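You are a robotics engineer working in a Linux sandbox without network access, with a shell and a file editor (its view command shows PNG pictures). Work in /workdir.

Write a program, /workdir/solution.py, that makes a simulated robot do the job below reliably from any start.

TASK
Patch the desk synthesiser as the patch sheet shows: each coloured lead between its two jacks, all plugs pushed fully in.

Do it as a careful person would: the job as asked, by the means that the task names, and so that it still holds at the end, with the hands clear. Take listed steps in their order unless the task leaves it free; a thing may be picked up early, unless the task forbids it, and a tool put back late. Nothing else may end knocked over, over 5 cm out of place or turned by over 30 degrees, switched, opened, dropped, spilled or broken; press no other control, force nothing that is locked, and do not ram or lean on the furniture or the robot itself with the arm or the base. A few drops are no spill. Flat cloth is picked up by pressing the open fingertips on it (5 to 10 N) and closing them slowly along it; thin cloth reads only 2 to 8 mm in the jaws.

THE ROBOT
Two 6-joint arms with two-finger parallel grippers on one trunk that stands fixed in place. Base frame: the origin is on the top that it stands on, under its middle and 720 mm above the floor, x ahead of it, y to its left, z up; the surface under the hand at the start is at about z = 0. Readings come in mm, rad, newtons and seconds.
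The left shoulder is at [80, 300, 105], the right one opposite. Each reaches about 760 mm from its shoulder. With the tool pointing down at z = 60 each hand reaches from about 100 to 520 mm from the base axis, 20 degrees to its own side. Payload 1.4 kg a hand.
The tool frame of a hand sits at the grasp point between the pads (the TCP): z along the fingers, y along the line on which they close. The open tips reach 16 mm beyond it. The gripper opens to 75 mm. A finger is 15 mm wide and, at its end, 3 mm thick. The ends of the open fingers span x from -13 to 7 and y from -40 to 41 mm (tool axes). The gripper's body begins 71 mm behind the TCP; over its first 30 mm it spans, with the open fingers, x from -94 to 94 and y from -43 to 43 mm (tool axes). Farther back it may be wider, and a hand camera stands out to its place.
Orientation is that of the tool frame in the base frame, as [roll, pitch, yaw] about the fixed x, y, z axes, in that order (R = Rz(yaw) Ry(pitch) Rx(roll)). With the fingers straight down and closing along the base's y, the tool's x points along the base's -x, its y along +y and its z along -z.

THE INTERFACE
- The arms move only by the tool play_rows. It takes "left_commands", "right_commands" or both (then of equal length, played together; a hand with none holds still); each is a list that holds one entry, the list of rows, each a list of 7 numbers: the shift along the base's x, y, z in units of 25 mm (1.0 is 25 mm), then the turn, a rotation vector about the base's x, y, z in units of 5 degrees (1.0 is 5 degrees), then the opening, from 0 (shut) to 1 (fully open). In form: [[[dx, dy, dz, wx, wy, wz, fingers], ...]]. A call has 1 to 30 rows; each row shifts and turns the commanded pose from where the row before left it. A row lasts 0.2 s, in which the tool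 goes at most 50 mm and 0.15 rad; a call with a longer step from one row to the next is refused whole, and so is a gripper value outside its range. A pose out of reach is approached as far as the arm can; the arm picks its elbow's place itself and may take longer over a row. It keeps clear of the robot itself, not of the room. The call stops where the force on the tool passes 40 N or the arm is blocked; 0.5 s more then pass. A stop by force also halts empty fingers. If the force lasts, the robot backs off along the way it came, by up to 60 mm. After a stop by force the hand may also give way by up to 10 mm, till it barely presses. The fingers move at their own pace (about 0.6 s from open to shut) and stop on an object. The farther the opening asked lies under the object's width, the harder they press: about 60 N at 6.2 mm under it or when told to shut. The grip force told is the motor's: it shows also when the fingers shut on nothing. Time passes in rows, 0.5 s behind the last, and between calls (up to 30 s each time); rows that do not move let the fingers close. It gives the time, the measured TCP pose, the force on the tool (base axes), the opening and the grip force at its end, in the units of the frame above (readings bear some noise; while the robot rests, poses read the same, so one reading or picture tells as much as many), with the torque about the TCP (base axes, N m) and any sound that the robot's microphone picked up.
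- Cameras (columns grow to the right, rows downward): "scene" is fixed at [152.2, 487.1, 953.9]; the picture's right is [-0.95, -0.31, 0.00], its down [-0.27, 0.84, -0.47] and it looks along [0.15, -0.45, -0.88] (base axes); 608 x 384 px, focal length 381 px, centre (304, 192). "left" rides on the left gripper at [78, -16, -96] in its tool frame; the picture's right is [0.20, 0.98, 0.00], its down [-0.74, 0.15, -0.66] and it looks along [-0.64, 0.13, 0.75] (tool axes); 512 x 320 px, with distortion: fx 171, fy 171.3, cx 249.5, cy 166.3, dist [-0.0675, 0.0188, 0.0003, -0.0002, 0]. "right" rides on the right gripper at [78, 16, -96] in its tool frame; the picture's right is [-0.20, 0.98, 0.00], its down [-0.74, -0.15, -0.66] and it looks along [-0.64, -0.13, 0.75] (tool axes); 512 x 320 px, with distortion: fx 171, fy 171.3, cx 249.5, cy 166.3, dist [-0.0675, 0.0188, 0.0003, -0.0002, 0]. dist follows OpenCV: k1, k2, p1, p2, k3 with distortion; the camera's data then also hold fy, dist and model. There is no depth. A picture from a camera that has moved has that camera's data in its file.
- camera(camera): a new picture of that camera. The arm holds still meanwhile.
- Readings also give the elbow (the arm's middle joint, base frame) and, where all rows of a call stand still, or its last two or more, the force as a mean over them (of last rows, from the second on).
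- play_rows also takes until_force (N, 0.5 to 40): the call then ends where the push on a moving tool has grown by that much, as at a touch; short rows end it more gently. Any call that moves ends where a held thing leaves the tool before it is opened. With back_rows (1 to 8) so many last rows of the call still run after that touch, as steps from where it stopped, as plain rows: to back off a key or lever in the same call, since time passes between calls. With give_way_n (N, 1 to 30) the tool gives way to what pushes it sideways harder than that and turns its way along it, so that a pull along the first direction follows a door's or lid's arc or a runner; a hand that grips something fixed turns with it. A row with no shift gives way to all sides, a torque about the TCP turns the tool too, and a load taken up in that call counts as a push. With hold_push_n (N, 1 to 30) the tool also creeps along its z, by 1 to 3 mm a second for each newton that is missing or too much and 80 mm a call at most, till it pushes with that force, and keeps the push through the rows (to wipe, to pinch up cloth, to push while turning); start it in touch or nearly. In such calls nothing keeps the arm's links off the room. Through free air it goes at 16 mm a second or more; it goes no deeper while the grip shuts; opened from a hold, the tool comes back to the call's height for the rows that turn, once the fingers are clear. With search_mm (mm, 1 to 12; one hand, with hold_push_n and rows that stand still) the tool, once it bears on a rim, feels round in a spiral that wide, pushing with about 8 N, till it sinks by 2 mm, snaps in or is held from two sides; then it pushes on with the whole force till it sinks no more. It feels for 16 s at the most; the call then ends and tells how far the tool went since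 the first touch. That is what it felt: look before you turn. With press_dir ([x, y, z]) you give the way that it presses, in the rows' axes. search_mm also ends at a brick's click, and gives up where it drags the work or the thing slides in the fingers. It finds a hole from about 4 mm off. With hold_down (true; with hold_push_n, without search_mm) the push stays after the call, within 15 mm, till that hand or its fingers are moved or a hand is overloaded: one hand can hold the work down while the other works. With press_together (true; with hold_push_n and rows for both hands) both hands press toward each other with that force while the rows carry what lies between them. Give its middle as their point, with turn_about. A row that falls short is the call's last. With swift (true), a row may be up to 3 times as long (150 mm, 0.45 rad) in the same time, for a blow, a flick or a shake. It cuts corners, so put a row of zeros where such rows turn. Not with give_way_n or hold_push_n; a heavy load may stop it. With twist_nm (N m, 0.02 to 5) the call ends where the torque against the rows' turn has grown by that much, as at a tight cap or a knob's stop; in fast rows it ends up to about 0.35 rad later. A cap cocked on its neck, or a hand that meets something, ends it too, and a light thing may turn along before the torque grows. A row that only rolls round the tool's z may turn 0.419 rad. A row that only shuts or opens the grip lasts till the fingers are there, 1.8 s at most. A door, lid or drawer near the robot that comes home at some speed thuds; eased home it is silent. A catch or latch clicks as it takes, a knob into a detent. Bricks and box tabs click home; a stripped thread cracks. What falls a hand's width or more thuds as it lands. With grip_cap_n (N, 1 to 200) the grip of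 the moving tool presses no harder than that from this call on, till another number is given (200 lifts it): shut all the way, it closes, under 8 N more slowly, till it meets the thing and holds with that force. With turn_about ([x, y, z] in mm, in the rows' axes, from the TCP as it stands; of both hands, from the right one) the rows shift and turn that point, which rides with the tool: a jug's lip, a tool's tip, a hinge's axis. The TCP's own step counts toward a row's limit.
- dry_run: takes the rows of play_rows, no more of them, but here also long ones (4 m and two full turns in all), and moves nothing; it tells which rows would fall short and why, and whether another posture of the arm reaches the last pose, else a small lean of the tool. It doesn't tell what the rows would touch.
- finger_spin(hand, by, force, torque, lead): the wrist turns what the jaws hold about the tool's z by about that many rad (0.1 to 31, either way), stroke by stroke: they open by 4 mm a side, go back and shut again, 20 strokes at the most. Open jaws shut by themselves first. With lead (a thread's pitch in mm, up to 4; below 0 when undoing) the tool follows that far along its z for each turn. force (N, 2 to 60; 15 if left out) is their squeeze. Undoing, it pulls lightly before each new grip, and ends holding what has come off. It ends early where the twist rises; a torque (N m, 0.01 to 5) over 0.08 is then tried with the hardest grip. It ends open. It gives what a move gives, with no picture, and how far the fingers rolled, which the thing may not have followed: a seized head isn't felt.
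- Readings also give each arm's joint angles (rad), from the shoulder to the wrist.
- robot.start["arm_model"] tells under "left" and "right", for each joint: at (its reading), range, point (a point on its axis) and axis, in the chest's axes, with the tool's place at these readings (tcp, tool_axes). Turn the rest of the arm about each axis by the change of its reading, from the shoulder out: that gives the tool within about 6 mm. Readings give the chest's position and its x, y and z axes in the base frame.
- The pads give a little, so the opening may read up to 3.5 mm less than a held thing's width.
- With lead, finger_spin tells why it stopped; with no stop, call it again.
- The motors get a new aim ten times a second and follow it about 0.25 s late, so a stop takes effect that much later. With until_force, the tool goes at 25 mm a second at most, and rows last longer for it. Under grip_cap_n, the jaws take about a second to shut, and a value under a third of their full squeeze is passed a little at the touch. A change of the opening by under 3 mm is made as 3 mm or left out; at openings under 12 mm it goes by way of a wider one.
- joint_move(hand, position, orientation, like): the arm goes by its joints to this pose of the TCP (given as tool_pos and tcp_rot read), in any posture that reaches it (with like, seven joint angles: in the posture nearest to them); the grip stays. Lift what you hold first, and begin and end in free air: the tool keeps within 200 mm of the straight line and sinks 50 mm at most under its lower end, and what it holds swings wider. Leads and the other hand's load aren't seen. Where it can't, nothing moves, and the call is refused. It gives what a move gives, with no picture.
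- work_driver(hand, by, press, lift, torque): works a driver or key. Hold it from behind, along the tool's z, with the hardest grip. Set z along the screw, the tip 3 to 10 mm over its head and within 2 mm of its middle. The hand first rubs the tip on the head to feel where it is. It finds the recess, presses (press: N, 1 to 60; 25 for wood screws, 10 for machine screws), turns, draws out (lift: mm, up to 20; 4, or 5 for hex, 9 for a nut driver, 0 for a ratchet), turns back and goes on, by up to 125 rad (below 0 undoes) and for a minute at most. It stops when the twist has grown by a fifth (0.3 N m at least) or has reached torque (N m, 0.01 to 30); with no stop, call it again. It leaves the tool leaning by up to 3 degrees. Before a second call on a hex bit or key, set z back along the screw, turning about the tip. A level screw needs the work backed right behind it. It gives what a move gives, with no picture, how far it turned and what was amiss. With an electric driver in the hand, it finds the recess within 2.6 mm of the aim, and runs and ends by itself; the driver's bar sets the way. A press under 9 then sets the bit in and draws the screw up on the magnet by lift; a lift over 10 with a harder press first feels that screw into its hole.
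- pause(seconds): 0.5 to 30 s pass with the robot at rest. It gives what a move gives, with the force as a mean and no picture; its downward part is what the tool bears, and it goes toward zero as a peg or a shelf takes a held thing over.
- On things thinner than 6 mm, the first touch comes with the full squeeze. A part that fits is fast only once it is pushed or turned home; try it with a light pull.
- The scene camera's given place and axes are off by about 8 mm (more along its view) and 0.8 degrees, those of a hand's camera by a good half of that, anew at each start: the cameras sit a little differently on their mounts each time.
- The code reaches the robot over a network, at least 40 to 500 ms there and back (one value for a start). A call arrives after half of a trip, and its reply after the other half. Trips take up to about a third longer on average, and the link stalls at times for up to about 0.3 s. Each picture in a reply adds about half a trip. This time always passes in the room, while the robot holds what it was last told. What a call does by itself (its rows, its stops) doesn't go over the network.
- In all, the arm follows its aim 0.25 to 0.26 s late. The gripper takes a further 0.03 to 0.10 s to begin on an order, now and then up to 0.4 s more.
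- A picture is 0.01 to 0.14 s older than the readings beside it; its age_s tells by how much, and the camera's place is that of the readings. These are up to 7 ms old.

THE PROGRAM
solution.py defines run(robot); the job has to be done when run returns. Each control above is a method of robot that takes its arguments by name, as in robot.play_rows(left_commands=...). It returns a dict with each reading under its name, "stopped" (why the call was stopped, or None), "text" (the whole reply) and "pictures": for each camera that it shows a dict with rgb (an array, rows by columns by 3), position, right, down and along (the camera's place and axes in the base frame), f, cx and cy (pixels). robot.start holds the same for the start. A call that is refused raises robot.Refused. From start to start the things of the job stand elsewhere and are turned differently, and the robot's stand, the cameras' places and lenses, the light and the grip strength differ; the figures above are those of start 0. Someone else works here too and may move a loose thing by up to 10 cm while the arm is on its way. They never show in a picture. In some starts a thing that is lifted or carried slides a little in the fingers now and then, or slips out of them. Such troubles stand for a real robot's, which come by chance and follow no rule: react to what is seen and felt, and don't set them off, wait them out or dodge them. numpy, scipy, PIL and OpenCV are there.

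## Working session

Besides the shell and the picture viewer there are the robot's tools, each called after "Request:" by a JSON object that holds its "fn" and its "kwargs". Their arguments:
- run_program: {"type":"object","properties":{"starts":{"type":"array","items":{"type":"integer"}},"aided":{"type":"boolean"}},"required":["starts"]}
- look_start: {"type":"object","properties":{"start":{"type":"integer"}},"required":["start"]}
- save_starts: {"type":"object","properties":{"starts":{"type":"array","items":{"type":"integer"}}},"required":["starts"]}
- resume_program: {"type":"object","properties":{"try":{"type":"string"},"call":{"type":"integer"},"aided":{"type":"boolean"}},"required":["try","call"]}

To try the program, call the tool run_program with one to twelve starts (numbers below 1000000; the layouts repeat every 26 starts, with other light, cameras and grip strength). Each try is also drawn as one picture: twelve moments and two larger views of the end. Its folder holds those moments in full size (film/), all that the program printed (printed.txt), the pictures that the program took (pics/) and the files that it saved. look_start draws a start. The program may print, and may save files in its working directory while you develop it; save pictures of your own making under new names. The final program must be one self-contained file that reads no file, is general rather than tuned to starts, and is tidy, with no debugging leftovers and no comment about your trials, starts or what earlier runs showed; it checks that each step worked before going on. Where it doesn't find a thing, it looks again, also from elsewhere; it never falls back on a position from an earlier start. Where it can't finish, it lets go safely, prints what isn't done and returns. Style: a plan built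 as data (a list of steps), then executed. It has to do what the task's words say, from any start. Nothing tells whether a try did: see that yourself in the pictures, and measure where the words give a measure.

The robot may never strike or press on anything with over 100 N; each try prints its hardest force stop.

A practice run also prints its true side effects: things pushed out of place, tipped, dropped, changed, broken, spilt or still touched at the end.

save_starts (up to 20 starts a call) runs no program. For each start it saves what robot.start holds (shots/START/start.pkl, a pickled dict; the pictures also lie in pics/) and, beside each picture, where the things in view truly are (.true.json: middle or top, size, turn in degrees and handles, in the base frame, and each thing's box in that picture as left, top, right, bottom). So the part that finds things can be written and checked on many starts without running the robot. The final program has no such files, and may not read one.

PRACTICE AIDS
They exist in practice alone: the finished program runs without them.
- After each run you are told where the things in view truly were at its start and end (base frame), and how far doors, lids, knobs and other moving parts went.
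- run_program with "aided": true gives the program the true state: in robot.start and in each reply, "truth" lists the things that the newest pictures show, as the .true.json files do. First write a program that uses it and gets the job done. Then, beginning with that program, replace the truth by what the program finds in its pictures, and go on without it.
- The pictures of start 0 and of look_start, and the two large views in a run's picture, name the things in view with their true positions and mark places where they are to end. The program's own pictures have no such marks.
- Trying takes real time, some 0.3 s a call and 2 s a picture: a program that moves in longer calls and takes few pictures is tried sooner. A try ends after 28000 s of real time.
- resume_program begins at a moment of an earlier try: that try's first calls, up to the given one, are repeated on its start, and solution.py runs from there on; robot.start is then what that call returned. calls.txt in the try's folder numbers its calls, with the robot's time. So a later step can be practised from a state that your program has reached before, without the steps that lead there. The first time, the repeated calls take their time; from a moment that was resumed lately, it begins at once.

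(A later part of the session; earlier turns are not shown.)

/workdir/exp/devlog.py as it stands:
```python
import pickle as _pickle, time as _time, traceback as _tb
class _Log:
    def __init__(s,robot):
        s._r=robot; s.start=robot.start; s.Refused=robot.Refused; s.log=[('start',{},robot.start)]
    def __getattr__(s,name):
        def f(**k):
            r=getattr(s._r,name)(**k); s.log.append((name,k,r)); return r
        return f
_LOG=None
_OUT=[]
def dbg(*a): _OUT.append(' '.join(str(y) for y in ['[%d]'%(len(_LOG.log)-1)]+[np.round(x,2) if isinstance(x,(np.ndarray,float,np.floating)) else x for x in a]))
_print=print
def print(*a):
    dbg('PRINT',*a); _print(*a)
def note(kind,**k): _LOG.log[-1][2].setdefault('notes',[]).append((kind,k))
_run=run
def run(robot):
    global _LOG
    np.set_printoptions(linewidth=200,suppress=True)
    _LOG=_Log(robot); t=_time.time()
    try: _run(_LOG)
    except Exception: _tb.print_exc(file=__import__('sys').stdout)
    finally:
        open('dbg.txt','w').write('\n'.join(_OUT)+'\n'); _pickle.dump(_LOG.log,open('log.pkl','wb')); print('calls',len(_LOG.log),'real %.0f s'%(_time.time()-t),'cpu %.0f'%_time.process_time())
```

Request:
{"fn": "run_program", "kwargs": {"starts": [99,125,123,114,128,106,112,124,127,109,129,120], "aided": true}}

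```text
start 99: the program ran to its end; ended at 834 s after 399 calls; force stops 0; side effects: none; picture: runs/025_start99/film.png
truly, at the start (base frame, mm): red patch lead middle [327.0, 270.0, 3.0]; red plug middle [416.0, 356.0, 6.0], turned -56.0 degrees; red plug middle [440.0, 323.0, 6.0], turned -56.0 degrees; yellow patch lead middle [256.0, -312.0, 3.0]; yellow plug middle [379.0, -306.0, 6.0], turned -97.0 degrees; yellow plug middle [375.0, -346.0, 6.0], turned -97.0 degrees; blue patch lead middle [291.0, 228.0, 3.0]; blue plug middle [409.0, 265.0, 6.0], turned -77.0 degrees; blue plug middle [416.0, 224.0, 6.0], turned -83.0 degrees; green patch lead middle [266.0, -411.0, 3.0]; green plug middle [388.0, -386.0, 6.0], turned -88.0 degrees; green plug middle [390.0, -426.0, 6.0], turned -88.0 degrees; orange patch lead middle [174.0, -528.0, 3.0]; orange plug middle [287.0, -476.0, 6.0], turned -74.0 degrees; orange plug middle [297.0, -514.0, 6.0], turned -74.0 degrees; diffuser block middle [350.0, 473.0, 53.0], turned -90.0 degrees
truly, at the end (base frame, mm): red patch lead middle [188.0, 62.0, 14.0]; red plug middle [303.0, 115.0, 30.0], turned -87.0 degrees; red plug middle [306.0, 51.0, 30.0], turned -88.0 degrees; yellow patch lead middle [219.0, -33.0, 15.0]; yellow plug middle [305.0, 83.0, 30.0], turned 93.0 degrees; yellow plug middle [314.0, -141.0, 30.0], turned -88.0 degrees; blue patch lead middle [198.0, -9.0, 16.0]; blue plug middle [310.0, -45.0, 30.0], turned -88.0 degrees; blue plug middle [307.0, 19.0, 30.0], turned -87.0 degrees; green patch lead middle [201.0, -164.0, 15.0]; green plug middle [316.0, -205.0, 30.0], turned -88.0 degrees; green plug middle [312.0, -109.0, 30.0], turned -87.0 degrees; orange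 patch lead middle [200.0, -213.0, 15.0]; orange plug middle [317.0, -237.0, 30.0], turned -88.0 degrees; orange plug middle [315.0, -173.0, 30.0], turned -87.0 degrees; diffuser block middle [198.0, 473.0, 15.0], turned -89.0 degrees
The synthesiser is patched.
calls 400 real 1519 s cpu 102

start 125: the program ran to its end; ended at 1038 s after 498 calls; force stops 0; side effects: none; picture: runs/025_start125/film.png
truly, at the start (base frame, mm): red patch lead middle [327.0, 270.0, 3.0]; red plug middle [416.0, 356.0, 6.0], turned -56.0 degrees; red plug middle [440.0, 323.0, 6.0], turned -56.0 degrees; yellow patch lead middle [256.0, -312.0, 3.0]; yellow plug middle [379.0, -306.0, 6.0], turned -97.0 degrees; yellow plug middle [375.0, -346.0, 6.0], turned -97.0 degrees; blue patch lead middle [291.0, 228.0, 3.0]; blue plug middle [409.0, 265.0, 6.0], turned -77.0 degrees; blue plug middle [416.0, 224.0, 6.0], turned -83.0 degrees; green patch lead middle [266.0, -411.0, 3.0]; green plug middle [388.0, -386.0, 6.0], turned -88.0 degrees; green plug middle [390.0, -426.0, 6.0], turned -88.0 degrees; orange patch lead middle [174.0, -528.0, 3.0]; orange plug middle [287.0, -476.0, 6.0], turned -74.0 degrees; orange plug middle [297.0, -514.0, 6.0], turned -74.0 degrees; diffuser block middle [350.0, 473.0, 53.0], turned -90.0 degrees
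truly, at the end (base frame, mm): red patch lead middle [184.0, 73.0, 18.0]; red plug middle [301.0, 115.0, 30.0], turned -88.0 degrees; red plug middle [304.0, 51.0, 30.0], turned -88.0 degrees; yellow patch lead middle [216.0, -30.0, 16.0]; yellow plug middle [302.0, 83.0, 30.0], turned 94.0 degrees; yellow plug middle [311.0, -140.0, 30.0], turned -88.0 degrees; blue patch lead middle [233.0, 31.0, 22.0]; blue plug middle [307.0, -44.0, 30.0], turned -88.0 degrees; blue plug middle [305.0, 20.0, 30.0], turned -88.0 degrees; green patch lead middle [198.0, -163.0, 15.0]; green plug middle [313.0, -204.0, 30.0], turned -88.0 degrees; green plug middle [310.0, -109.0, 30.0], turned -87.0 degrees; orange patch lead middle [197.0, -213.0, 15.0]; orange plug middle [315.0, -236.0, 30.0], turned -88.0 degrees; orange plug middle [312.0, -173.0, 30.0], turned -88.0 degrees; diffuser block middle [274.0, 473.0, 28.0], turned -94.0 degrees
red lead into OSCILLATOR PITCH: the red plug didn't go into OSCILLATOR PITCH
The synthesiser is patched.
calls 499 real 1812 s cpu 141

start 123: the program ran to its end; ended at 799 s after 393 calls; force stops 0; side effects: none; picture: runs/025_start123/film.png
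truly, at the start (base frame, mm): red patch lead middle [207.0, 344.0, 3.0]; red plug middle [323.0, 389.0, 6.0], turned -78.0 degrees; red plug middle [331.0, 349.0, 6.0], turned -78.0 degrees; yellow patch lead middle [353.0, -310.0, 3.0]; yellow plug middle [455.0, -240.0, 6.0], turned -65.0 degrees; yellow plug middle [472.0, -276.0, 6.0], turned -65.0 degrees; blue patch lead middle [285.0, 302.0, 3.0]; blue plug middle [411.0, 312.0, 6.0], turned -109.0 degrees; blue plug middle [398.0, 274.0, 6.0], turned -109.0 degrees; green patch lead middle [392.0, -408.0, 3.0]; green plug middle [504.0, -354.0, 6.0], turned -73.0 degrees; green plug middle [515.0, -392.0, 6.0], turned -73.0 degrees; orange patch lead middle [318.0, -446.0, 4.0]; orange plug middle [433.0, -402.0, 6.0], turned -79.0 degrees; orange plug middle [442.0, -441.0, 6.0], turned -78.0 degrees; diffuser block middle [400.0, 523.0, 53.0], turned -90.0 degrees
truly, at the end (base frame, mm): red patch lead middle [244.0, 158.0, 15.0]; red plug middle [360.0, 118.0, 30.0], turned -91.0 degrees; red plug middle [361.0, 182.0, 30.0], turned -91.0 degrees; yellow patch lead middle [269.0, 40.0, 17.0]; yellow plug middle [358.0, -73.0, 30.0], turned -91.0 degrees; yellow plug middle [361.0, 150.0, 30.0], turned -90.0 degrees; blue patch lead middle [244.0, 65.0, 14.0]; blue plug middle [359.0, 22.0, 30.0], turned -91.0 degrees; blue plug middle [360.0, 86.0, 30.0], turned -91.0 degrees; green patch lead middle [294.0, -154.0, 24.0]; green plug middle [357.0, -138.0, 30.0], turned -91.0 degrees; green plug middle [357.0, -42.0, 30.0], turned -90.0 degrees; orange patch lead middle [241.0, -139.0, 15.0]; orange plug middle [357.0, -170.0, 30.0], turned -91.0 degrees; orange plug middle [358.0, -106.0,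 30.0], turned -91.0 degrees; diffuser block middle [248.0, 523.0, 15.0], turned -89.0 degrees
orange lead into AMPLIFIER LEVEL: the right arm fell short of [ 316. -253.  105.]
The synthesiser is patched.
calls 394 real 1484 s cpu 120

start 114: the program ran to its end; ended at 697 s after 343 calls; force stops 0; side effects: none; picture: runs/025_start114/film.png
truly, at the start (base frame, mm): red patch lead middle [426.0, 441.0, 3.0]; red plug middle [530.0, 503.0, 6.0], turned -69.0 degrees; yellow patch lead middle [400.0, -270.0, 6.0]; yellow plug middle [494.0, -190.0, 6.0], turned -60.0 degrees; yellow plug middle [514.0, -224.0, 6.0], turned -60.0 degrees; blue patch lead middle [219.0, 427.0, 3.0]; blue plug middle [341.0, 407.0, 6.0], turned -109.0 degrees; blue plug middle [328.0, 369.0, 6.0], turned -109.0 degrees; green patch lead middle [260.0, -184.0, 3.0]; green plug middle [377.0, -227.0, 6.0], turned -120.0 degrees; green plug middle [357.0, -262.0, 6.0], turned -120.0 degrees; orange patch lead middle [344.0, -395.0, 3.0]; orange plug middle [465.0, -368.0, 6.0], turned -87.0 degrees; orange plug middle [467.0, -408.0, 6.0], turned -87.0 degrees; desk synthesiser middle [409.0, 102.0, 36.0], turned -100.0 degrees; patch sheet middle [629.0, 115.0, 133.0], turned -90.0 degrees
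truly, at the end (base frame, mm): red patch lead middle [251.0, 280.0, 15.0]; red plug middle [353.0, 225.0, 30.0], turned -100.0 degrees; red plug middle [364.0, 288.0, 30.0], turned -100.0 degrees; yellow patch lead middle [253.0, 160.0, 19.0]; yellow plug middle [320.0, 36.0, 30.0], turned -101.0 degrees; yellow plug middle [359.0, 256.0, 30.0], turned -100.0 degrees; blue patch lead middle [228.0, 186.0, 14.0]; blue plug middle [337.0, 131.0, 30.0], turned -100.0 degrees; blue plug middle [348.0, 193.0, 30.0], turned -100.0 degrees; green patch lead middle [205.0, 38.0, 13.0]; green plug middle [309.0, -27.0, 30.0], turned -100.0 degrees; green plug middle [325.0, 67.0, 30.0], turned -100.0 degrees; orange patch lead middle [193.0, -8.0, 21.0]; orange plug middle [314.0, 4.0, 30.0], turned 80.0 degrees; orange plug middle [303.0, -58.0, 30.0], turned -100.0 degrees; ball grille middle [313.0, -760.0, 143.0], turned -90.0 degrees
The synthesiser is patched.
calls 344 real 1241 s cpu 113

start 128: the program ran to its end; ended at 1190 s after 488 calls; force stops 0; side effects: none; picture: runs/025_start128/film.png
truly, at the start (base frame, mm): red patch lead middle [457.0, 283.0, 38.0]; red plug middle [539.0, 359.0, 6.0], turned -59.0 degrees; red plug middle [561.0, 324.0, 6.0], turned -59.0 degrees; yellow patch lead middle [216.0, -291.0, 3.0]; yellow plug middle [315.0, -217.0, 6.0], turned -62.0 degrees; yellow plug middle [334.0, -252.0, 6.0], turned -62.0 degrees; blue patch lead middle [337.0, 367.0, 3.0]; blue plug middle [460.0, 380.0, 6.0], turned -93.0 degrees; blue plug middle [458.0, 340.0, 6.0], turned -93.0 degrees; green patch lead middle [328.0, -284.0, 6.0]; green plug middle [451.0, -285.0, 6.0], turned -101.0 degrees; green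 plug middle [443.0, -324.0, 6.0], turned -101.0 degrees; orange patch lead middle [380.0, -447.0, 3.0]; orange plug middle [484.0, -379.0, 6.0], turned -66.0 degrees; orange plug middle [500.0, -416.0, 6.0], turned -66.0 degrees; desk synthesiser middle [419.0, 57.0, 36.0], turned -87.0 degrees
truly, at the end (base frame, mm): red patch lead middle [230.0, 154.0, 17.0]; red plug middle [332.0, 228.0, 30.0], turned -87.0 degrees; red plug middle [337.0, 164.0, 30.0], turned -86.0 degrees; yellow patch lead middle [246.0, 79.0, 13.0]; yellow plug middle [349.0, -27.0, 30.0], turned -87.0 degrees; yellow plug middle [335.0, 196.0, 30.0], turned -85.0 degrees; blue patch lead middle [224.0, 96.0, 14.0]; blue plug middle [343.0, 69.0, 30.0], turned -87.0 degrees; blue plug middle [339.0, 132.0, 30.0], turned -86.0 degrees; green patch lead middle [257.0, -76.0, 17.0]; green plug middle [353.0, -91.0, 30.0], turned -87.0 degrees; green plug middle [347.0, 4.0, 30.0], turned -86.0 degrees; orange patch lead middle [234.0, -96.0, 23.0]; orange plug middle [349.0, -59.0, 30.0], turned 93.0 degrees; orange plug middle [354.0, -123.0, 30.0], turned -87.0 degrees; diffuser block middle [248.0, 573.0, 15.0], turned -89.0 degrees
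red lead into OSCILLATOR PITCH: no hand can take the red plug
The synthesiser is patched.
calls 489 real 1877 s cpu 148

start 106: the program ran to its end; ended at 614 s after 313 calls; force stops 0; side effects: none; picture: runs/025_start106/film.png
truly, at the start (base frame, mm): red patch lead middle [403.0, 439.0, 3.0]; yellow patch lead middle [379.0, -274.0, 3.0]; yellow plug middle [499.0, -249.0, 6.0], turned -85.0 degrees; yellow plug middle [503.0, -289.0, 6.0], turned -85.0 degrees; blue patch lead middle [202.0, 351.0, 3.0]; blue plug middle [326.0, 354.0, 6.0], turned -98.0 degrees; blue plug middle [321.0, 314.0, 6.0], turned -98.0 degrees; green patch lead middle [215.0, -324.0, 3.0]; green plug middle [338.0, -306.0, 6.0], turned -91.0 degrees; green plug middle [337.0, -347.0, 6.0], turned -91.0 degrees; orange patch lead middle [357.0, -356.0, 3.0]; orange plug middle [460.0, -425.0, 6.0], turned -114.0 degrees; desk synthesiser middle [452.0, 38.0, 36.0], turned -91.0 degrees; diffuser block middle [400.0, 573.0, 53.0], turned -90.0 degrees; diffuser block middle [324.0, 573.0, 28.0], turned -94.0 degrees; diffuser block middle [248.0, 573.0, 15.0], turned -89.0 degrees
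truly, at the end (base frame, mm): red patch lead middle [259.0, 189.0, 14.0]; red plug middle [375.0, 151.0, 30.0], turned -91.0 degrees; red plug middle [375.0, 215.0, 30.0], turned -91.0 degrees; yellow patch lead middle [283.0, 72.0, 16.0]; yellow plug middle [372.0, -41.0, 30.0], turned -91.0 degrees; yellow plug middle [375.0, 183.0, 30.0], turned -90.0 degrees; blue patch lead middle [258.0, 93.0, 13.0]; blue plug middle [373.0, 55.0, 30.0], turned -91.0 degrees; blue plug middle [374.0, 119.0, 30.0], turned -91.0 degrees; green patch lead middle [261.0, -55.0, 17.0]; green plug middle [372.0, -10.0, 30.0], turned -90.0 degrees; green plug middle [371.0, -105.0, 30.0], turned -91.0 degrees; orange patch lead middle [255.0, -108.0, 15.0]; orange plug middle [371.0, -137.0, 30.0], turned -91.0 degrees; orange plug middle [371.0, -73.0, 30.0], turned -91.0 degrees; diffuser block middle [324.0, 573.0, 28.0], turned -94.0 degrees
The synthesiser is patched.
calls 314 real 1146 s cpu 86

start 112: the program ran to its end; ended at 2896 s after 1181 calls; force stops 0; side effects: none; picture: runs/025_start112/film.png
truly, at the start (base frame, mm): red patch lead middle [395.0, 375.0, 3.0]; red plug middle [517.0, 356.0, 6.0], turned -89.0 degrees; yellow patch lead middle [210.0, -281.0, 3.0]; yellow plug middle [331.0, -258.0, 6.0], turned -89.0 degrees; yellow plug middle [332.0, -298.0, 6.0], turned -89.0 degrees; blue patch lead middle [269.0, 298.0, 3.0]; blue plug middle [392.0, 316.0, 6.0], turned -91.0 degrees; blue plug middle [391.0, 276.0, 6.0], turned -91.0 degrees; green patch lead middle [401.0, -237.0, 3.0]; green plug middle [522.0, -267.0, 6.0], turned -113.0 degrees; green plug middle [506.0, -304.0, 6.0], turned -113.0 degrees; orange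 patch lead middle [252.0, -444.0, 3.0]; orange plug middle [371.0, -410.0, 6.0], turned -83.0 degrees; orange plug middle [376.0, -450.0, 6.0], turned -83.0 degrees; diffuser block middle [400.0, 523.0, 53.0], turned -90.0 degrees; diffuser block middle [324.0, 523.0, 28.0], turned -94.0 degrees
truly, at the end (base frame, mm): red patch lead middle [248.0, 117.0, 14.0]; red plug middle [369.0, 98.0, 30.0], turned -81.0 degrees; red plug middle [359.0, 161.0, 30.0], turned -80.0 degrees; yellow patch lead middle [294.0, 4.0, 14.0]; yellow plug middle [400.0, -91.0, 30.0], turned -81.0 degrees; yellow plug middle [364.0, 129.0, 30.0], turned -80.0 degrees; blue patch lead middle [264.0, 21.0, 14.0]; blue plug middle [385.0, 3.0, 30.0], turned -81.0 degrees; blue plug middle [374.0, 66.0, 30.0], turned -80.0 degrees; green patch lead middle [391.0, -163.0, 19.0]; green plug middle [385.0, -77.0, 16.0], turned 61.0 degrees; green plug middle [411.0, -155.0, 30.0], turned -80.0 degrees; orange patch lead middle [291.0, -168.0, 13.0]; orange plug middle [408.0, -187.0, 29.0], turned -81.0 degrees; orange plug middle [406.0, -123.0, 30.0], turned -81.0 degrees; diffuser block middle [324.0, 523.0, 28.0], turned -94.0 degrees
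 LEVEL: the right arm was stopped: stopped in row 14 (right hand): the arm was blocked; the commanded pose is now the measured one
orange lead into AMPLIFIER LEVEL: the right arm was stopped: stopped in row 14 (right hand): the arm was blocked; the commanded pose is now the measured one
orange lead into AMPLIFIER LEVEL: the right arm was stopped: stopped in row 13 (right hand): the arm was blocked; the commanded pose is now the measured one
green lead into FILTER OUT: no hand can take the green plug
green lead into FILTER OUT: no hand can take the green plug
green lead into FILTER OUT: no hand can take the green plug
orange lead into AMPLIFIER LEVEL: the right arm was stopped: stopped in row 14 (right hand): the arm was blocked; the commanded pose is now the measured one
orange lead into AMPLIFIER LEVEL: the right arm was stopped: stopped in row 13 (right hand): the arm was blocked; the commanded pose is now the measured one
orange lead into AMPLIFIER LEVEL: the right arm was stopped: stopped in row 14 (right hand): the arm was blocked; the commanded pose is now the measured one
green lead into FILTER OUT: no hand can take the green plug
green lead into FILTER OUT: no hand can take the green plug
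green lead into FILTER OUT: no hand can take the green plug
orange lead into AMPLIFIER LEVEL: the right arm was stopped: stopped in row 13 (right hand): the arm was blocked; the commanded pose is now the measured one
orange lead into AMPLIFIER LEVEL: the right arm was stopped: stopped in row 14 (right hand): the arm was blocked; the commanded pose is now the measured one
orange lead into AMPLIFIER LEVEL: the right arm was stopped: stopped in row 14 (right hand): the arm was blocked; the commanded pose is now the measured one
green lead into FILTER OUT: no hand can take the green plug
green lead into FILTER OUT: no hand can take the green plug
green lead into FILTER OUT: no hand can take the green plug
orange lead into AMPLIFIER LEVEL: the right arm was stopped: stopped in row 14 (right hand): the arm was blocked; the commanded pose is now the measured one
orange lead into AMPLIFIER LEVEL: the right arm was stopped: stopped in row 13 (right hand): the arm was blocked; the commanded pose is now the measured one
orange lead into AMPLIFIER LEVEL: the right arm was stopped: stopped in row 13 (right hand): the arm was blocked; the commanded pose is now the measured one
Not done: green lead into FILTER OUT; orange lead into AMPLIFIER LEVEL
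calls 1182 real 5218 s cpu 417

start 124: the program ran to its end; ended at 770 s after 355 calls; force stops 0; side effects: none; picture: runs/025_start124/film.png
truly, at the start (base frame, mm): red patch lead middle [364.0, 282.0, 3.0]; red plug middle [486.0, 301.0, 6.0], turned -90.0 degrees; red plug middle [486.0, 261.0, 6.0], turned -90.0 degrees; yellow patch lead middle [391.0, -285.0, 3.0]; yellow plug middle [510.0, -265.0, 6.0], turned -84.0 degrees; yellow plug middle [515.0, -304.0, 6.0], turned -84.0 degrees; blue patch lead middle [159.0, 196.0, 3.0]; blue plug middle [244.0, 287.0, 6.0], turned -52.0 degrees; blue plug middle [268.0, 255.0, 6.0], turned -52.0 degrees; green patch lead middle [276.0, -324.0, 3.0]; green plug middle [389.0, -274.0, 6.0], turned -75.0 degrees; green plug middle [399.0, -312.0, 6.0], turned -75.0 degrees; orange patch lead middle [188.0, -464.0, 3.0]; orange plug middle [302.0, -417.0, 6.0], turned -77.0 degrees; orange plug middle [311.0, -456.0, 6.0], turned -77.0 degrees; new capsule middle [283.0, -715.0, 27.0], turned -90.0 degrees
truly, at the end (base frame, mm): red patch lead middle [185.0, 139.0, 13.0]; red plug middle [300.0, 98.0, 30.0], turned -93.0 degrees; red plug middle [303.0, 162.0, 30.0], turned -92.0 degrees; yellow patch lead middle [206.0, 22.0, 17.0]; yellow plug middle [292.0, -94.0, 30.0], turned -93.0 degrees; yellow plug middle [301.0, 130.0, 30.0], turned -92.0 degrees; blue patch lead middle [181.0, 42.0, 13.0]; blue plug middle [296.0, 2.0, 30.0], turned -93.0 degrees; blue plug middle [299.0, 66.0, 30.0], turned -92.0 degrees; green patch lead middle [178.0, -109.0, 16.0]; green plug middle [290.0, -158.0, 30.0], turned -92.0 degrees; green plug middle [294.0, -62.0, 30.0], turned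 -92.0 degrees; orange patch lead middle [174.0, -158.0, 13.0]; orange plug middle [288.0, -190.0, 30.0], turned -92.0 degrees; orange plug middle [291.0, -126.0, 30.0], turned -92.0 degrees; diffuser block middle [274.0, 599.0, 40.0], turned -87.0 degrees
The synthesiser is patched.
calls 356 real 1309 s cpu 111

start 127: the program ran to its end; ended at 694 s after 337 calls; force stops 0; side effects: none; picture: runs/025_start127/film.png
truly, at the start (base frame, mm): red patch lead middle [423.0, 227.0, 3.0]; red plug middle [545.0, 234.0, 6.0], turned -94.0 degrees; red plug middle [542.0, 194.0, 6.0], turned -94.0 degrees; yellow patch lead middle [216.0, -351.0, 3.0]; yellow plug middle [340.0, -357.0, 6.0], turned -102.0 degrees; yellow plug middle [331.0, -396.0, 6.0], turned -102.0 degrees; blue patch lead middle [309.0, 252.0, 3.0]; blue plug middle [425.0, 208.0, 6.0], turned -120.0 degrees; blue plug middle [405.0, 174.0, 6.0], turned -120.0 degrees; green patch lead middle [364.0, -394.0, 3.0]; orange patch lead middle [387.0, -537.0, 3.0]; orange plug middle [509.0, -511.0, 6.0], turned -88.0 degrees; orange plug middle [510.0, -551.0, 6.0], turned -88.0 degrees; diffuser block middle [400.0, 423.0, 53.0], turned -90.0 degrees; diffuser block middle [324.0, 423.0, 28.0], turned -94.0 degrees; diffuser block middle [400.0, 499.0, 53.0], turned -91.0 degrees
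truly, at the end (base frame, mm): red patch lead middle [239.0, 31.0, 16.0]; red plug middle [353.0, 81.0, 30.0], turned -97.0 degrees; red plug middle [345.0, 17.0, 30.0], turned -98.0 degrees; yellow patch lead middle [254.0, -51.0, 18.0]; yellow plug middle [349.0, 49.0, 30.0], turned -97.0 degrees; yellow plug middle [319.0, -173.0, 30.0], turned -98.0 degrees; blue patch lead middle [224.0, -20.0, 12.0]; blue plug middle [332.0, -78.0, 30.0], turned -98.0 degrees; blue plug middle [340.0, -15.0, 30.0], turned -97.0 degrees; green patch lead middle [204.0, -178.0, 15.0]; green plug middle [311.0, -236.0, 30.0], turned -98.0 degrees; green plug middle [323.0, -141.0, 30.0], turned -97.0 degrees; orange patch lead middle [195.0, -227.0, 14.0]; orange plug middle [306.0, -268.0, 30.0], turned -98.0 degrees; orange plug middle [315.0, -205.0, 30.0], turned -98.0 degrees; diffuser block middle [324.0, 499.0, 40.0], turned -87.0 degrees
The synthesiser is patched.
calls 338 real 1292 s cpu 95

start 109: the program ran to its end; ended at 634 s after 306 calls; force stops 0; side effects: none; picture: runs/025_start109/film.png
truly, at the start (base frame, mm): red patch lead middle [327.0, 302.0, 3.0]; red plug middle [417.0, 384.0, 6.0], turned -62.0 degrees; red plug middle [442.0, 352.0, 6.0], turned -56.0 degrees; yellow patch lead middle [244.0, -253.0, 3.0]; yellow plug middle [367.0, -263.0, 6.0], turned -104.0 degrees; yellow plug middle [358.0, -302.0, 6.0], turned -104.0 degrees; blue patch lead middle [293.0, 305.0, 5.0]; blue plug middle [418.0, 298.0, 6.0], turned -99.0 degrees; blue plug middle [407.0, 262.0, 6.0], turned -104.0 degrees; green patch lead middle [335.0, -373.0, 3.0]; green plug middle [450.0, -328.0, 6.0], turned -78.0 degrees; green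 plug middle [458.0, -367.0, 6.0], turned -77.0 degrees; orange patch lead middle [441.0, -383.0, 4.0]; orange plug middle [562.0, -355.0, 6.0], turned -88.0 degrees; orange plug middle [564.0, -395.0, 6.0], turned -88.0 degrees; diffuser block middle [400.0, 523.0, 53.0], turned -90.0 degrees
truly, at the end (base frame, mm): red patch lead middle [236.0, 132.0, 15.0]; red plug middle [348.0, 109.0, 30.0], turned -95.0 degrees; red plug middle [353.0, 173.0, 30.0], turned -94.0 degrees; yellow patch lead middle [252.0, 37.0, 14.0]; yellow plug middle [332.0, -82.0, 30.0], turned -95.0 degrees; yellow plug middle [350.0, 141.0, 30.0], turned -94.0 degrees; blue patch lead middle [229.0, 67.0, 14.0]; blue plug middle [340.0, 13.0, 30.0], turned -95.0 degrees; blue plug middle [345.0, 77.0, 30.0], turned -94.0 degrees; green patch lead middle [219.0, -99.0, 15.0]; green plug middle [327.0, -146.0, 30.0], turned -95.0 degrees; green plug middle [335.0, -51.0, 30.0], turned -94.0 degrees; orange patch lead middle [212.0, -132.0, 16.0]; orange plug middle [325.0, -178.0, 30.0], turned -95.0 degrees; orange plug middle [330.0, -114.0, 30.0], turned -95.0 degrees; diffuser block middle [248.0, 523.0, 15.0], turned -89.0 degrees
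The synthesiser is patched.
calls 307 real 1214 s cpu 91

start 129: the program ran to its end; ended at 810 s after 363 calls; force stops 0; side effects: none; picture: runs/025_start129/film.png
truly, at the start (base frame, mm): red patch lead middle [413.0, 368.0, 3.0]; red plug middle [535.0, 350.0, 6.0], turned -108.0 degrees; red plug middle [523.0, 311.0, 6.0], turned -108.0 degrees; yellow patch lead middle [274.0, -323.0, 3.0]; yellow plug middle [396.0, -301.0, 6.0], turned -89.0 degrees; yellow plug middle [397.0, -341.0, 6.0], turned -89.0 degrees; blue patch lead middle [333.0, 225.0, 3.0]; blue plug middle [443.0, 281.0, 6.0], turned -72.0 degrees; blue plug middle [455.0, 243.0, 6.0], turned -72.0 degrees; green patch lead middle [401.0, -479.0, 3.0]; green plug middle [507.0, -414.0, 6.0], turned -68.0 degrees; green plug middle [522.0, -452.0, 6.0], turned -68.0 degrees; orange patch lead middle [242.0, -538.0, 3.0]; orange plug middle [345.0, -469.0, 6.0], turned -65.0 degrees; orange plug middle [362.0, -505.0, 6.0], turned -65.0 degrees; diffuser block middle [400.0, 473.0, 53.0], turned -90.0 degrees
truly, at the end (base frame, mm): red patch lead middle [249.0, 134.0, 14.0]; red plug middle [356.0, 73.0, 30.0], turned -101.0 degrees; red plug middle [368.0, 136.0, 30.0], turned -101.0 degrees; yellow patch lead middle [253.0, 12.0, 15.0]; yellow plug middle [320.0, -115.0, 30.0], turned -102.0 degrees; yellow plug middle [363.0, 104.0, 30.0], turned -101.0 degrees; blue patch lead middle [230.0, 35.0, 15.0]; blue plug middle [339.0, -21.0, 30.0], turned -101.0 degrees; blue plug middle [350.0, 42.0, 30.0], turned -101.0 degrees; green patch lead middle [211.0, -115.0, 20.0]; green plug middle [326.0, -84.0, 30.0], turned -101.0 degrees; green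 plug middle [308.0, -178.0, 30.0], turned -102.0 degrees; orange patch lead middle [201.0, -140.0, 14.0]; orange plug middle [302.0, -210.0, 30.0], turned -101.0 degrees; orange plug middle [314.0, -147.0, 30.0], turned -101.0 degrees; diffuser block middle [248.0, 549.0, 15.0], turned -96.0 degrees
The synthesiser is patched.
calls 364 real 1509 s cpu 91

start 120: the program ran to its end; ended at 627 s after 318 calls; force stops 0; side effects: none; picture: runs/025_start120/film.png
truly, at the start (base frame, mm): red patch lead middle [207.0, 321.0, 3.0]; red plug middle [320.0, 372.0, 6.0], turned -75.0 degrees; red plug middle [330.0, 334.0, 6.0], turned -75.0 degrees; yellow patch lead middle [208.0, -265.0, 3.0]; yellow plug middle [332.0, -273.0, 6.0], turned -102.0 degrees; yellow plug middle [322.0, -312.0, 6.0], turned -103.0 degrees; blue patch lead middle [299.0, 263.0, 3.0]; blue plug middle [421.0, 287.0, 6.0], turned -88.0 degrees; blue plug middle [422.0, 247.0, 6.0], turned -88.0 degrees; green patch lead middle [344.0, -285.0, 3.0]; green plug middle [462.0, -324.0, 6.0], turned -117.0 degrees; green plug middle [444.0, -359.0, 6.0], turned -117.0 degrees; orange patch lead middle [300.0, -410.0, 3.0]; orange plug middle [419.0, -446.0, 6.0], turned -116.0 degrees; orange plug middle [401.0, -482.0, 6.0], turned -116.0 degrees; diffuser block middle [400.0, 523.0, 53.0], turned -90.0 degrees
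truly, at the end (base frame, mm): red patch lead middle [204.0, 135.0, 14.0]; red plug middle [320.0, 98.0, 30.0], turned -89.0 degrees; red plug middle [319.0, 162.0, 30.0], turned -89.0 degrees; yellow patch lead middle [226.0, -9.0, 30.0]; yellow plug middle [323.0, -94.0, 30.0], turned -89.0 degrees; yellow plug middle [320.0, 130.0, 30.0], turned -89.0 degrees; blue patch lead middle [204.0, 38.0, 14.0]; blue plug middle [321.0, 2.0, 30.0], turned -89.0 degrees; blue plug middle [321.0, 66.0, 30.0], turned -89.0 degrees; green patch lead middle [237.0, -122.0, 20.0]; green plug middle [323.0, -158.0, 30.0], turned -90.0 degrees; green plug middle [322.0, -62.0, 30.0], turned -89.0 degrees; orange patch lead middle [210.0, -143.0, 16.0]; orange plug middle [324.0, -190.0, 30.0], turned -90.0 degrees; orange plug middle [323.0, -126.0, 30.0], turned -89.0 degrees; diffuser block middle [248.0, 523.0, 15.0], turned -89.0 degrees
The synthesiser is patched.
calls 319 real 1233 s cpu 80
```

```bash
cd /workdir; cp -r src src_025; python3 exp/brief.py 025 | cut -c1-400 | head -80; grep -v "aimed\|seating\|hold\|touch\|down" runs/025_start112/dbg.txt | awk -F'[][]' '$2>140 && $2<420' | cut -c1-200 | head -120
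```

```text
== 025_start106
   order bbyyggrroo
== 025_start109
   order yybbggrroo
== 025_start112
   166 g FILTER OUT 168:takeR(517,-254,-18)c1.3>7 177!the right arm fell short of [312. -41. 105.]!
   177 g FILTER OUT 197:takeR(319,-52,143)c7.2>None 200!something is in the right fingers' way!
   200 g FILTER OUT 212:DRAGR(316,-53,147)>(293,-36,77) 217!something is in the right fingers' way!
   217 o AMPLIFIER LEVEL 222:takeR(358,-406,6)c-0.4>11 half GRIP GRIP GRIP half GRIP 308!the right arm was stopped: stopped in row 14 (ri!
   308 o AMPLIFIER LEVEL 318:takeR(395,-230,2)c0.1>11 half GRIP GRIP GRIP GRIP GRIP GRIP half 444!the orange plug didn't go into AMPLIFIER LEVEL!
   444 o AMPLIFIER LEVEL GRIP 457!the right arm was stopped: stopped in row 13 (ri!
   457 o ENVELOPE OUT 461:takeR(342,-404,-49)c-0.4>9 half GRIP
   561 g FILTER OUT 575!no hand can take the green plug!
   575 g FILTER OUT 583:takeR(319,-150,-178)c8.3>None 598!no hand can take the green plug!
   598 g FILTER OUT 606:takeR(319,-150,-178)c12.4>None 621!no hand can take the green plug!
   635 o AMPLIFIER LEVEL GRIP 649!the right arm was stopped: stopped in row 15 (ri!
   649 o AMPLIFIER LEVEL GRIP 665!the right arm was stopped: stopped in row 14 (ri!
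   665 o AMPLIFIER LEVEL GRIP 681!the right arm was stopped: stopped in row 14 (ri!
   701 g FILTER OUT 715!no hand can take the green plug!
   715 g FILTER OUT 729!no hand can take the green plug!
   729 g FILTER OUT 743!no hand can take the green plug!
   771 o AMPLIFIER LEVEL GRIP 785!the right arm was stopped: stopped in row 14 (ri!
   785 o AMPLIFIER LEVEL GRIP 801!the right arm was stopped: stopped in row 14 (ri!
   801 o AMPLIFIER LEVEL GRIP 817!the right arm was stopped: stopped in row 13 (ri!
   835 g FILTER OUT 849!no hand can take the green plug!
   849 g FILTER OUT 863!no hand can take the green plug!
   863 g FILTER OUT 877!no hand can take the green plug!
   877 o AMPLIFIER LEVEL GRIP 891!the right arm was stopped: stopped in row 14 (ri!
   891 o AMPLIFIER LEVEL GRIP 907!the right arm was stopped: stopped in row 13 (ri!
   907 o AMPLIFIER LEVEL GRIP 923!the right arm was stopped: stopped in row 14 (ri!
   941 g FILTER OUT 955!no hand can take the green plug!
   955 g FILTER OUT 969!no hand can take the green plug!
   969 g FILTER OUT 983!no hand can take the green plug!
   997 o AMPLIFIER LEVEL GRIP 1011!the right arm was stopped: stopped in row 13 (ri!
   1011 o AMPLIFIER LEVEL GRIP 1027!the right arm was stopped: stopped in row 14 (ri!
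   1027 o AMPLIFIER LEVEL GRIP 1043!the right arm was stopped: stopped in row 14 (ri!
   1061 g FILTER OUT 1075!no hand can take the green plug!
   1075 g FILTER OUT 1089!no hand can take the green plug!
   1089 g FILTER OUT 1103!no hand can take the green plug!
   1117 o AMPLIFIER LEVEL GRIP 1131!the right arm was stopped: stopped in row 14 (ri!
   1131 o AMPLIFIER LEVEL GRIP 1147!the right arm was stopped: stopped in row 13 (ri!
   1147 o AMPLIFIER LEVEL GRIP 1163!the right arm was stopped: stopped in row 13 (ri!
   1179 car the right hand 1181!green lead into FILTER OUT; orange lead into AMP!
   order yybbggggoooorrgggyooogggyoooogggooogggyooogggyooo
== 025_start114
   126 g FILTER OUT 128:takeR(340,-253,-31)c4.5>7 133:DRAGR(340,-253,-30)>(293,-225,-31) 145:takeR(301,-233,-36)c1.8>7 miss
   order bbggyyrroo
== 025_start120
   185 o AMPLIFIER LEVEL 187:takeR(425,-450,-27)c-0.5>11 GRIP
   220 o ENVELOPE OUT 222:takeR(345,-432,-43)c-0.4>9 GRIP
   order bbrrggooyy
== 025_start123
   240 o AMPLIFIER LEVEL 250:DRAGR(292,-104,61)>(269,-154,63) 262:takeR(255,-144,74)c3.1>11 276!the right arm fell short of [ 316. -253.  105.]!
   276 o AMPLIFIER LEVEL 283:takeR(328,-163,45)c0.1>11 half 320:DRAGR(348,-153,29)>(332,-261,45) 332:takeR(370,-270,19)c-0.3>11
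   order bbyyrrggooo
== 025_start124
   176 y SEQUENCER GATE 178:takeR(418,-295,-6)c-0.2>1 half GRIP
   245 o ENVELOPE OUT 247:takeR(298,-449,-49)c-0.5>9 GRIP
   280 g AMPLIFIER IN 282:takeR(372,-273,13)c-0.2>10 GRIP
   order bbrryyoogg
== 025_start125
   280 r OSCILLATOR PITCH 293:DRAGL(310,73,96)>(259,14,57) 310:DRAGL(259,53,78)>(189,26,57) 325:takeR(237,24,30)c0.9>2 half 366:DRAGR(289,57,-9)>(235,64,-4) 385:takeL(248,42,-9)c2.2>2 396:takeR(247,42,-10)c4.1>2 401:DRAGL(248,42,-10)>(146,94,-20) 413!the red plug didn't go into OSCILLATOR PITCH!
   413 r OSCILLATOR PITCH 422:takeR(140,85,-12)c1.0>2 miss miss half GRIP
   order yybbggoorrr
== 025_start127
   217 r OSCILLATOR PITCH 221:DRAGR(370,128,30)>(300,127,18) 237:takeL(315,136,32)c0.1>2
   286 o ENVELOPE OUT 288:takeR(346,-469,-33)c-0.5>9 GRIP
   order bbyyggrroo
== 025_start128
   76 y SEQUENCER GATE 78:takeR(344,-245,-35)c3.5>1 miss miss miss
   125 b OSCILLATOR RAMP 130:takeL(465,337,-4)c-0.3>3 GRIP
   196 g AMPLIFIER IN 207:takeL(336,-80,-105)c6.3>10 214:DRAGL(346,80,-82)>(299,74,-41) 232:takeL(335,-84,-90)c5.2>10 LAY 265:takeL(326,28,-6)c0.0>10
   315 r SEQUENCER PITCH 320:takeL(548,356,30)c1.5>0 HOIST
   343 r OSCILLATOR PITCH 353!no hand can take the red plug!
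   353 r OSCILLATOR PITCH 359:DRAGL(571,312,52)>(540,376,13) 376:takeL(542,377,61)c1.9>2 miss miss
   order yybbggrrroo
== 025_start129
   220 o ENVELOPE OUT 222:takeR(318,-311,-8)c4.4>9 miss miss miss miss half GRIP
   295 g AMPLIFIER IN 299:takeR(317,-333,-67)c0.7>10 HOIST
   order yybbrroogg
[145] right sees g0.96/0.00+0(508,-258,-21) g0.95/0.00+0(493,-295,-21)
[145] take green [ 493.38 -295.96] -21.94 right (False, 28, 0, 0, 28.0) 0.31 10
[147] right sees g0.95/0.00+0(507,-259,-21) g0.95/0.00+0(492,-296,-21)
[161] press [15 16] [22.81 -4.45  1.7 ] [-4.5 -0.9 -2.9] snap
[162] press [24.81 13.  ] [23.25 -4.82  0.92] [-8.4  0.3  3.2] 
[163] press [20.55  0.  ] [20.03 -1.69  0.09] [ 1.9  1.1 -0.2] 
[166] STEP green lead into FILTER OUT
[168] right sees g0.95/0.00+0(517,-254,-18)
[168] take green [ 517.38 -254.73] -18.71 right (False, 21, 12, 0, 28.0) 1.26 7
[170] right sees g0.96/0.00+0(516,-252,-18)
[177] PRINT green lead into FILTER OUT: the right arm fell short of [312. -41. 105.]
[177] STEP green lead into FILTER OUT
[183] left sees g0.90/0.03+0(319,-52,143)
[187] right sees g0.81/0.71-6(319,-40,167) g0.81/0.86+0(352,-129,0)
[189] right sees g0.71/0.52+0(345,-171,-113)
[193] left sees g0.91/0.02+0(318,-52,143)
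[197] right sees g0.83/0.00+0(256,-120,179) g0.76/1.45+0(357,-109,0) g0.71/1.84+6(325,-27,-168) g0.67/1.07+0(336,-159,-36)
[197] take green [319.04 -52.36] 143.5 right (True, 28, 0, 0, 28.0) 7.21 None
[199] right sees g0.84/0.01+0(319,-53,139)
[200] PRINT green lead into FILTER OUT: something is in the right fingers' way
[200] STEP green lead into FILTER OUT
[204] right sees g0.81/0.76+6(317,-43,170)
[206] right sees
[208] right sees g0.84/0.00+0(257,-121,178) g0.76/1.40+0(359,-110,1) g0.71/1.74+6(325,-30,-166) g0.68/1.01-6(336,-161,-37)
[212] left sees g0.92/0.05+0(316,-53,147)
[212] drag green [316.02 -53.56] 147.35 at [ 338.66 -186.16] 83.35 right (False, 2, -20, 0, 15.0) [-68.19  50.74   0.  ] to [293.21 -36.59] 77.04 10.32
[216] stretch [ 335.85 -184.96] 107.35 0.94 0.1 0 True
[217] PRINT green lead into FILTER OUT: something is in the right fingers' way
[217] STEP orange lead into AMPLIFIER LEVEL
[222] right sees o0.87/0.00+0(358,-406,6) o0.86/0.00+0(363,-445,5)
[222] take orange [ 358.81 -406.02] 6.56 right (False, 28, 0, 0, 28.0) -0.4 11
[224] right sees o0.89/0.00+0(358,-405,7) o0.89/0.00+0(363,-445,6)
[231] panel moved [-9.06  6.27 -0.94 -0.    0.   -0.05] 0.44
[239] press [15 16] [29.77 -5.94  2.53] [-1.9 -1.3 -3.6] 
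[240] panel weak 0.31 5
[240] panel moved [11.48 -7.15  1.48 -0.   -0.01  0.04] 0.31
[240] stuck [ 9.79 -0.01  0.62] 9.0
[241] press [27.07  0.  ] [27.9  -4.8   0.31] [-1.2 -1.2  1.3] 
[252] panel weak 0.32 5
[252] gripped 10.7 [-2.37 -0.   11.38] [-2.24  0.   12.82]
[253] press [10.32 15.  ] [18.18 -2.96  1.29] [-5.2 -0.3  0.4] 
[254] press [20.18 18.  ] [32.49 -6.7   2.09] [-5.1 -2.3 -1.2] 
[255] press [29.79  0.  ] [29.74 -4.26  0.29] [-1.4 -1.7 -0.1] 
[258] panel moved [ 7.56 -5.11 -0.13 -0.01  0.    0.06] 0.5
[266] panel weak 0.32 5
[266] gripped 10.7 [-2.   -0.   11.37] [-2.24  0.   12.82]
[267] press [12.05 15.  ] [19.36 -2.89  1.12] [-6.3 -1.2  0.2] 
[268] press [16.66  0.  ] [14.73 -1.18 -0.29] [-1.6 -0.2  1.3] 
[278] panel weak 0.33 5
[278] gripped 10.7 [-3.88 -0.   10.64] [-2.24  0.   12.82]
[279] press [ 3.61 -8.  ] [-27.    -4.84 -16.39] [-0.3 -0.6  0.7] 
[280] press [-12.   0.] [-12.09  -2.27  -1.7 ] [ 0.7 -0.1  0.4] 
[290] press [15 16] [29.06 -4.92  2.43] [-3.  -1.3 -2.7] 
[291] panel weak 0.31 5
[291] panel moved [14.48 -8.77  1.15 -0.01 -0.01  0.06] 0.31
[291] stuck [ 9.84 -0.03  0.53] 9.0
[292] press [26.36  0.  ] [26.66 -3.43  0.2 ] [-2.  -0.8  0.6] 
[303] panel weak 0.32 5
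[303] gripped 10.7 [-2.55  0.   11.32] [-2.24  0.   12.82]
[304] press [12.27 15.  ] [18.42 -2.8   1.18] [-6.3 -0.1  0.5] 
[305] press [20.42 18.  ] [20.19 -3.13  0.99] [-8.6 -1.2  3.5] 
[306] press [22.19 21.  ] [19.41 -2.86  0.73] [-10.6  -1.9   3.8] 
[308] PRINT orange lead into AMPLIFIER LEVEL: the right arm was stopped: stopped in row 14 (right hand): the arm was blocked; the commanded pose is now the measured one
[308] STEP orange lead into AMPLIFIER LEVEL
[318] right sees o0.96/0.00+0(395,-230,2) o0.95/0.00+0(344,-410,-47)
[318] take orange [ 395.06 -230.24] 2.4 right (False, 28, 0, 0, 28.0) 0.13 11
[320] right sees o0.97/0.02+0(394,-228,3)
[334] press [15 16] [15.14 -2.28  0.78] [-8.2 -0.9 -0.1] 
[335] panel weak 0.32 5
[335] stuck [11.86  0.31 -0.51] 9.0
[336] press [17.14 18.  ] [15.57 -1.84  0.14] [-8.8  0.5  1.6] 
[337] press [17.57 21.  ] [17.35 -1.67  0.09] [-9.7 -3.1 -0.3] snap
[338] press [19.35 13.  ] [17.55 -1.77  0.08] [-7.4 -1.2  0.8] 
[339] press [14.85  0.  ] [14.72  0.58 -0.7 ] [ 0.3  1.1 -0.1] 
[349] panel weak 0.31 5
[349] gripped 10.7 [-1.84 -0.   11.53] [-2.24  0.   12.82]
[350] press [13.01 15.  ] [13.6  -1.54  0.88] [-8.1 -0.7  3.5] 
[351] press [10.9  0. ] [11.12  0.56 -0.16] [0.8 0.6 2. ] 
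[361] panel weak 0.32 5
[361] gripped 10.7 [-1.71 -0.   12.59] [-2.24  0.   12.82]
[362] press [12.94 15.  ] [13.74 -1.69  1.37] [-8.3 -1.6  3.1] 
[363] press [11.04  0.  ] [11.31 -0.05  0.23] [0.  0.9 0.7] 
[373] panel weak 0.32 5
[373] gripped 10.7 [-3.73  0.   11.52] [-2.24  0.   12.82]
[374] press [ 6.9 -8. ] [ 6.29  2.08 -0.56] [1.6 0.2 0. ] 
[375] press [  2.29 -12.  ] [-28.35  -3.72 -16.17] [-0.8  0.1 -0.4] pop
[376] press [-12.   0.] [-11.23  -1.43  -1.57] [0.5 0.1 0.5] 
[388] press [15 16] [12.75 -2.56  1.16] [-9.7 -2.2  3. ] snap
[389] press [14.75 13.  ] [12.41 -2.74  0.84] [-9.2 -2.6  2.1] 
[390] press [9.71 0.  ] [ 9.74 -0.84 -0.23] [-0.7 -0.3  1.6] 
[400] panel weak 0.32 5
[400] gripped 10.7 [-3.48 -0.   11.22] [-2.24  0.   12.82]
[401] press [12.27 15.  ] [13.02 -1.09  0.83] [-9.8 -2.1  4.3] 
[402] press [10.32  0.  ] [10.03  1.15 -0.11] [1.4 1.3 2.3] 
[412] panel weak 0.31 5
[412] gripped 10.7 [-2.41 -0.   11.41] [-2.24  0.   12.82]
[413] press [12.16 15.  ] [12.84 -1.31  1.23] [-7.4 -1.6  3.5] 
[414] press [10.14  0.  ] [10.37  0.89  0.22] [0.4 0.9 1.5] 
```

```bash
cd /workdir; ls; wc -l src/*.py; cat mk.sh
```

```text
__pycache__
ed.py
exp
geo.py
lib.py
mk.sh
mont.py
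pics
runs
shots
solution.py
src
src_014
src_017
src_018
src_020
src_020b
src_021
src_022
src_024
src_025
start0
tmp
   13 src/00_head.py
  120 src/10_geometry.py
  140 src/20_panel.py
   29 src/30_fingers.py
  250 src/40_plugs.py
   42 src/45_sheet.py
   61 src/50_chain.py
  201 src/60_arm.py
  181 src/70_bench.py
  106 src/75_insertion.py
  714 src/80_job.py
   48 src/90_run.py
 1905 total
#!/bin/bash
# dev build: mk.sh [experiment]
cd /workdir; python3 - "$@" <<'P'
import glob,sys
parts=[open(f).read().strip('\n') for f in sorted(glob.glob('src/*.py'))+sys.argv[1:]+['exp/devlog.py']]
open('solution.py','w').write('\n\n\n'.join(parts)+'\n')
P
python3 -m py_compile solution.py
```

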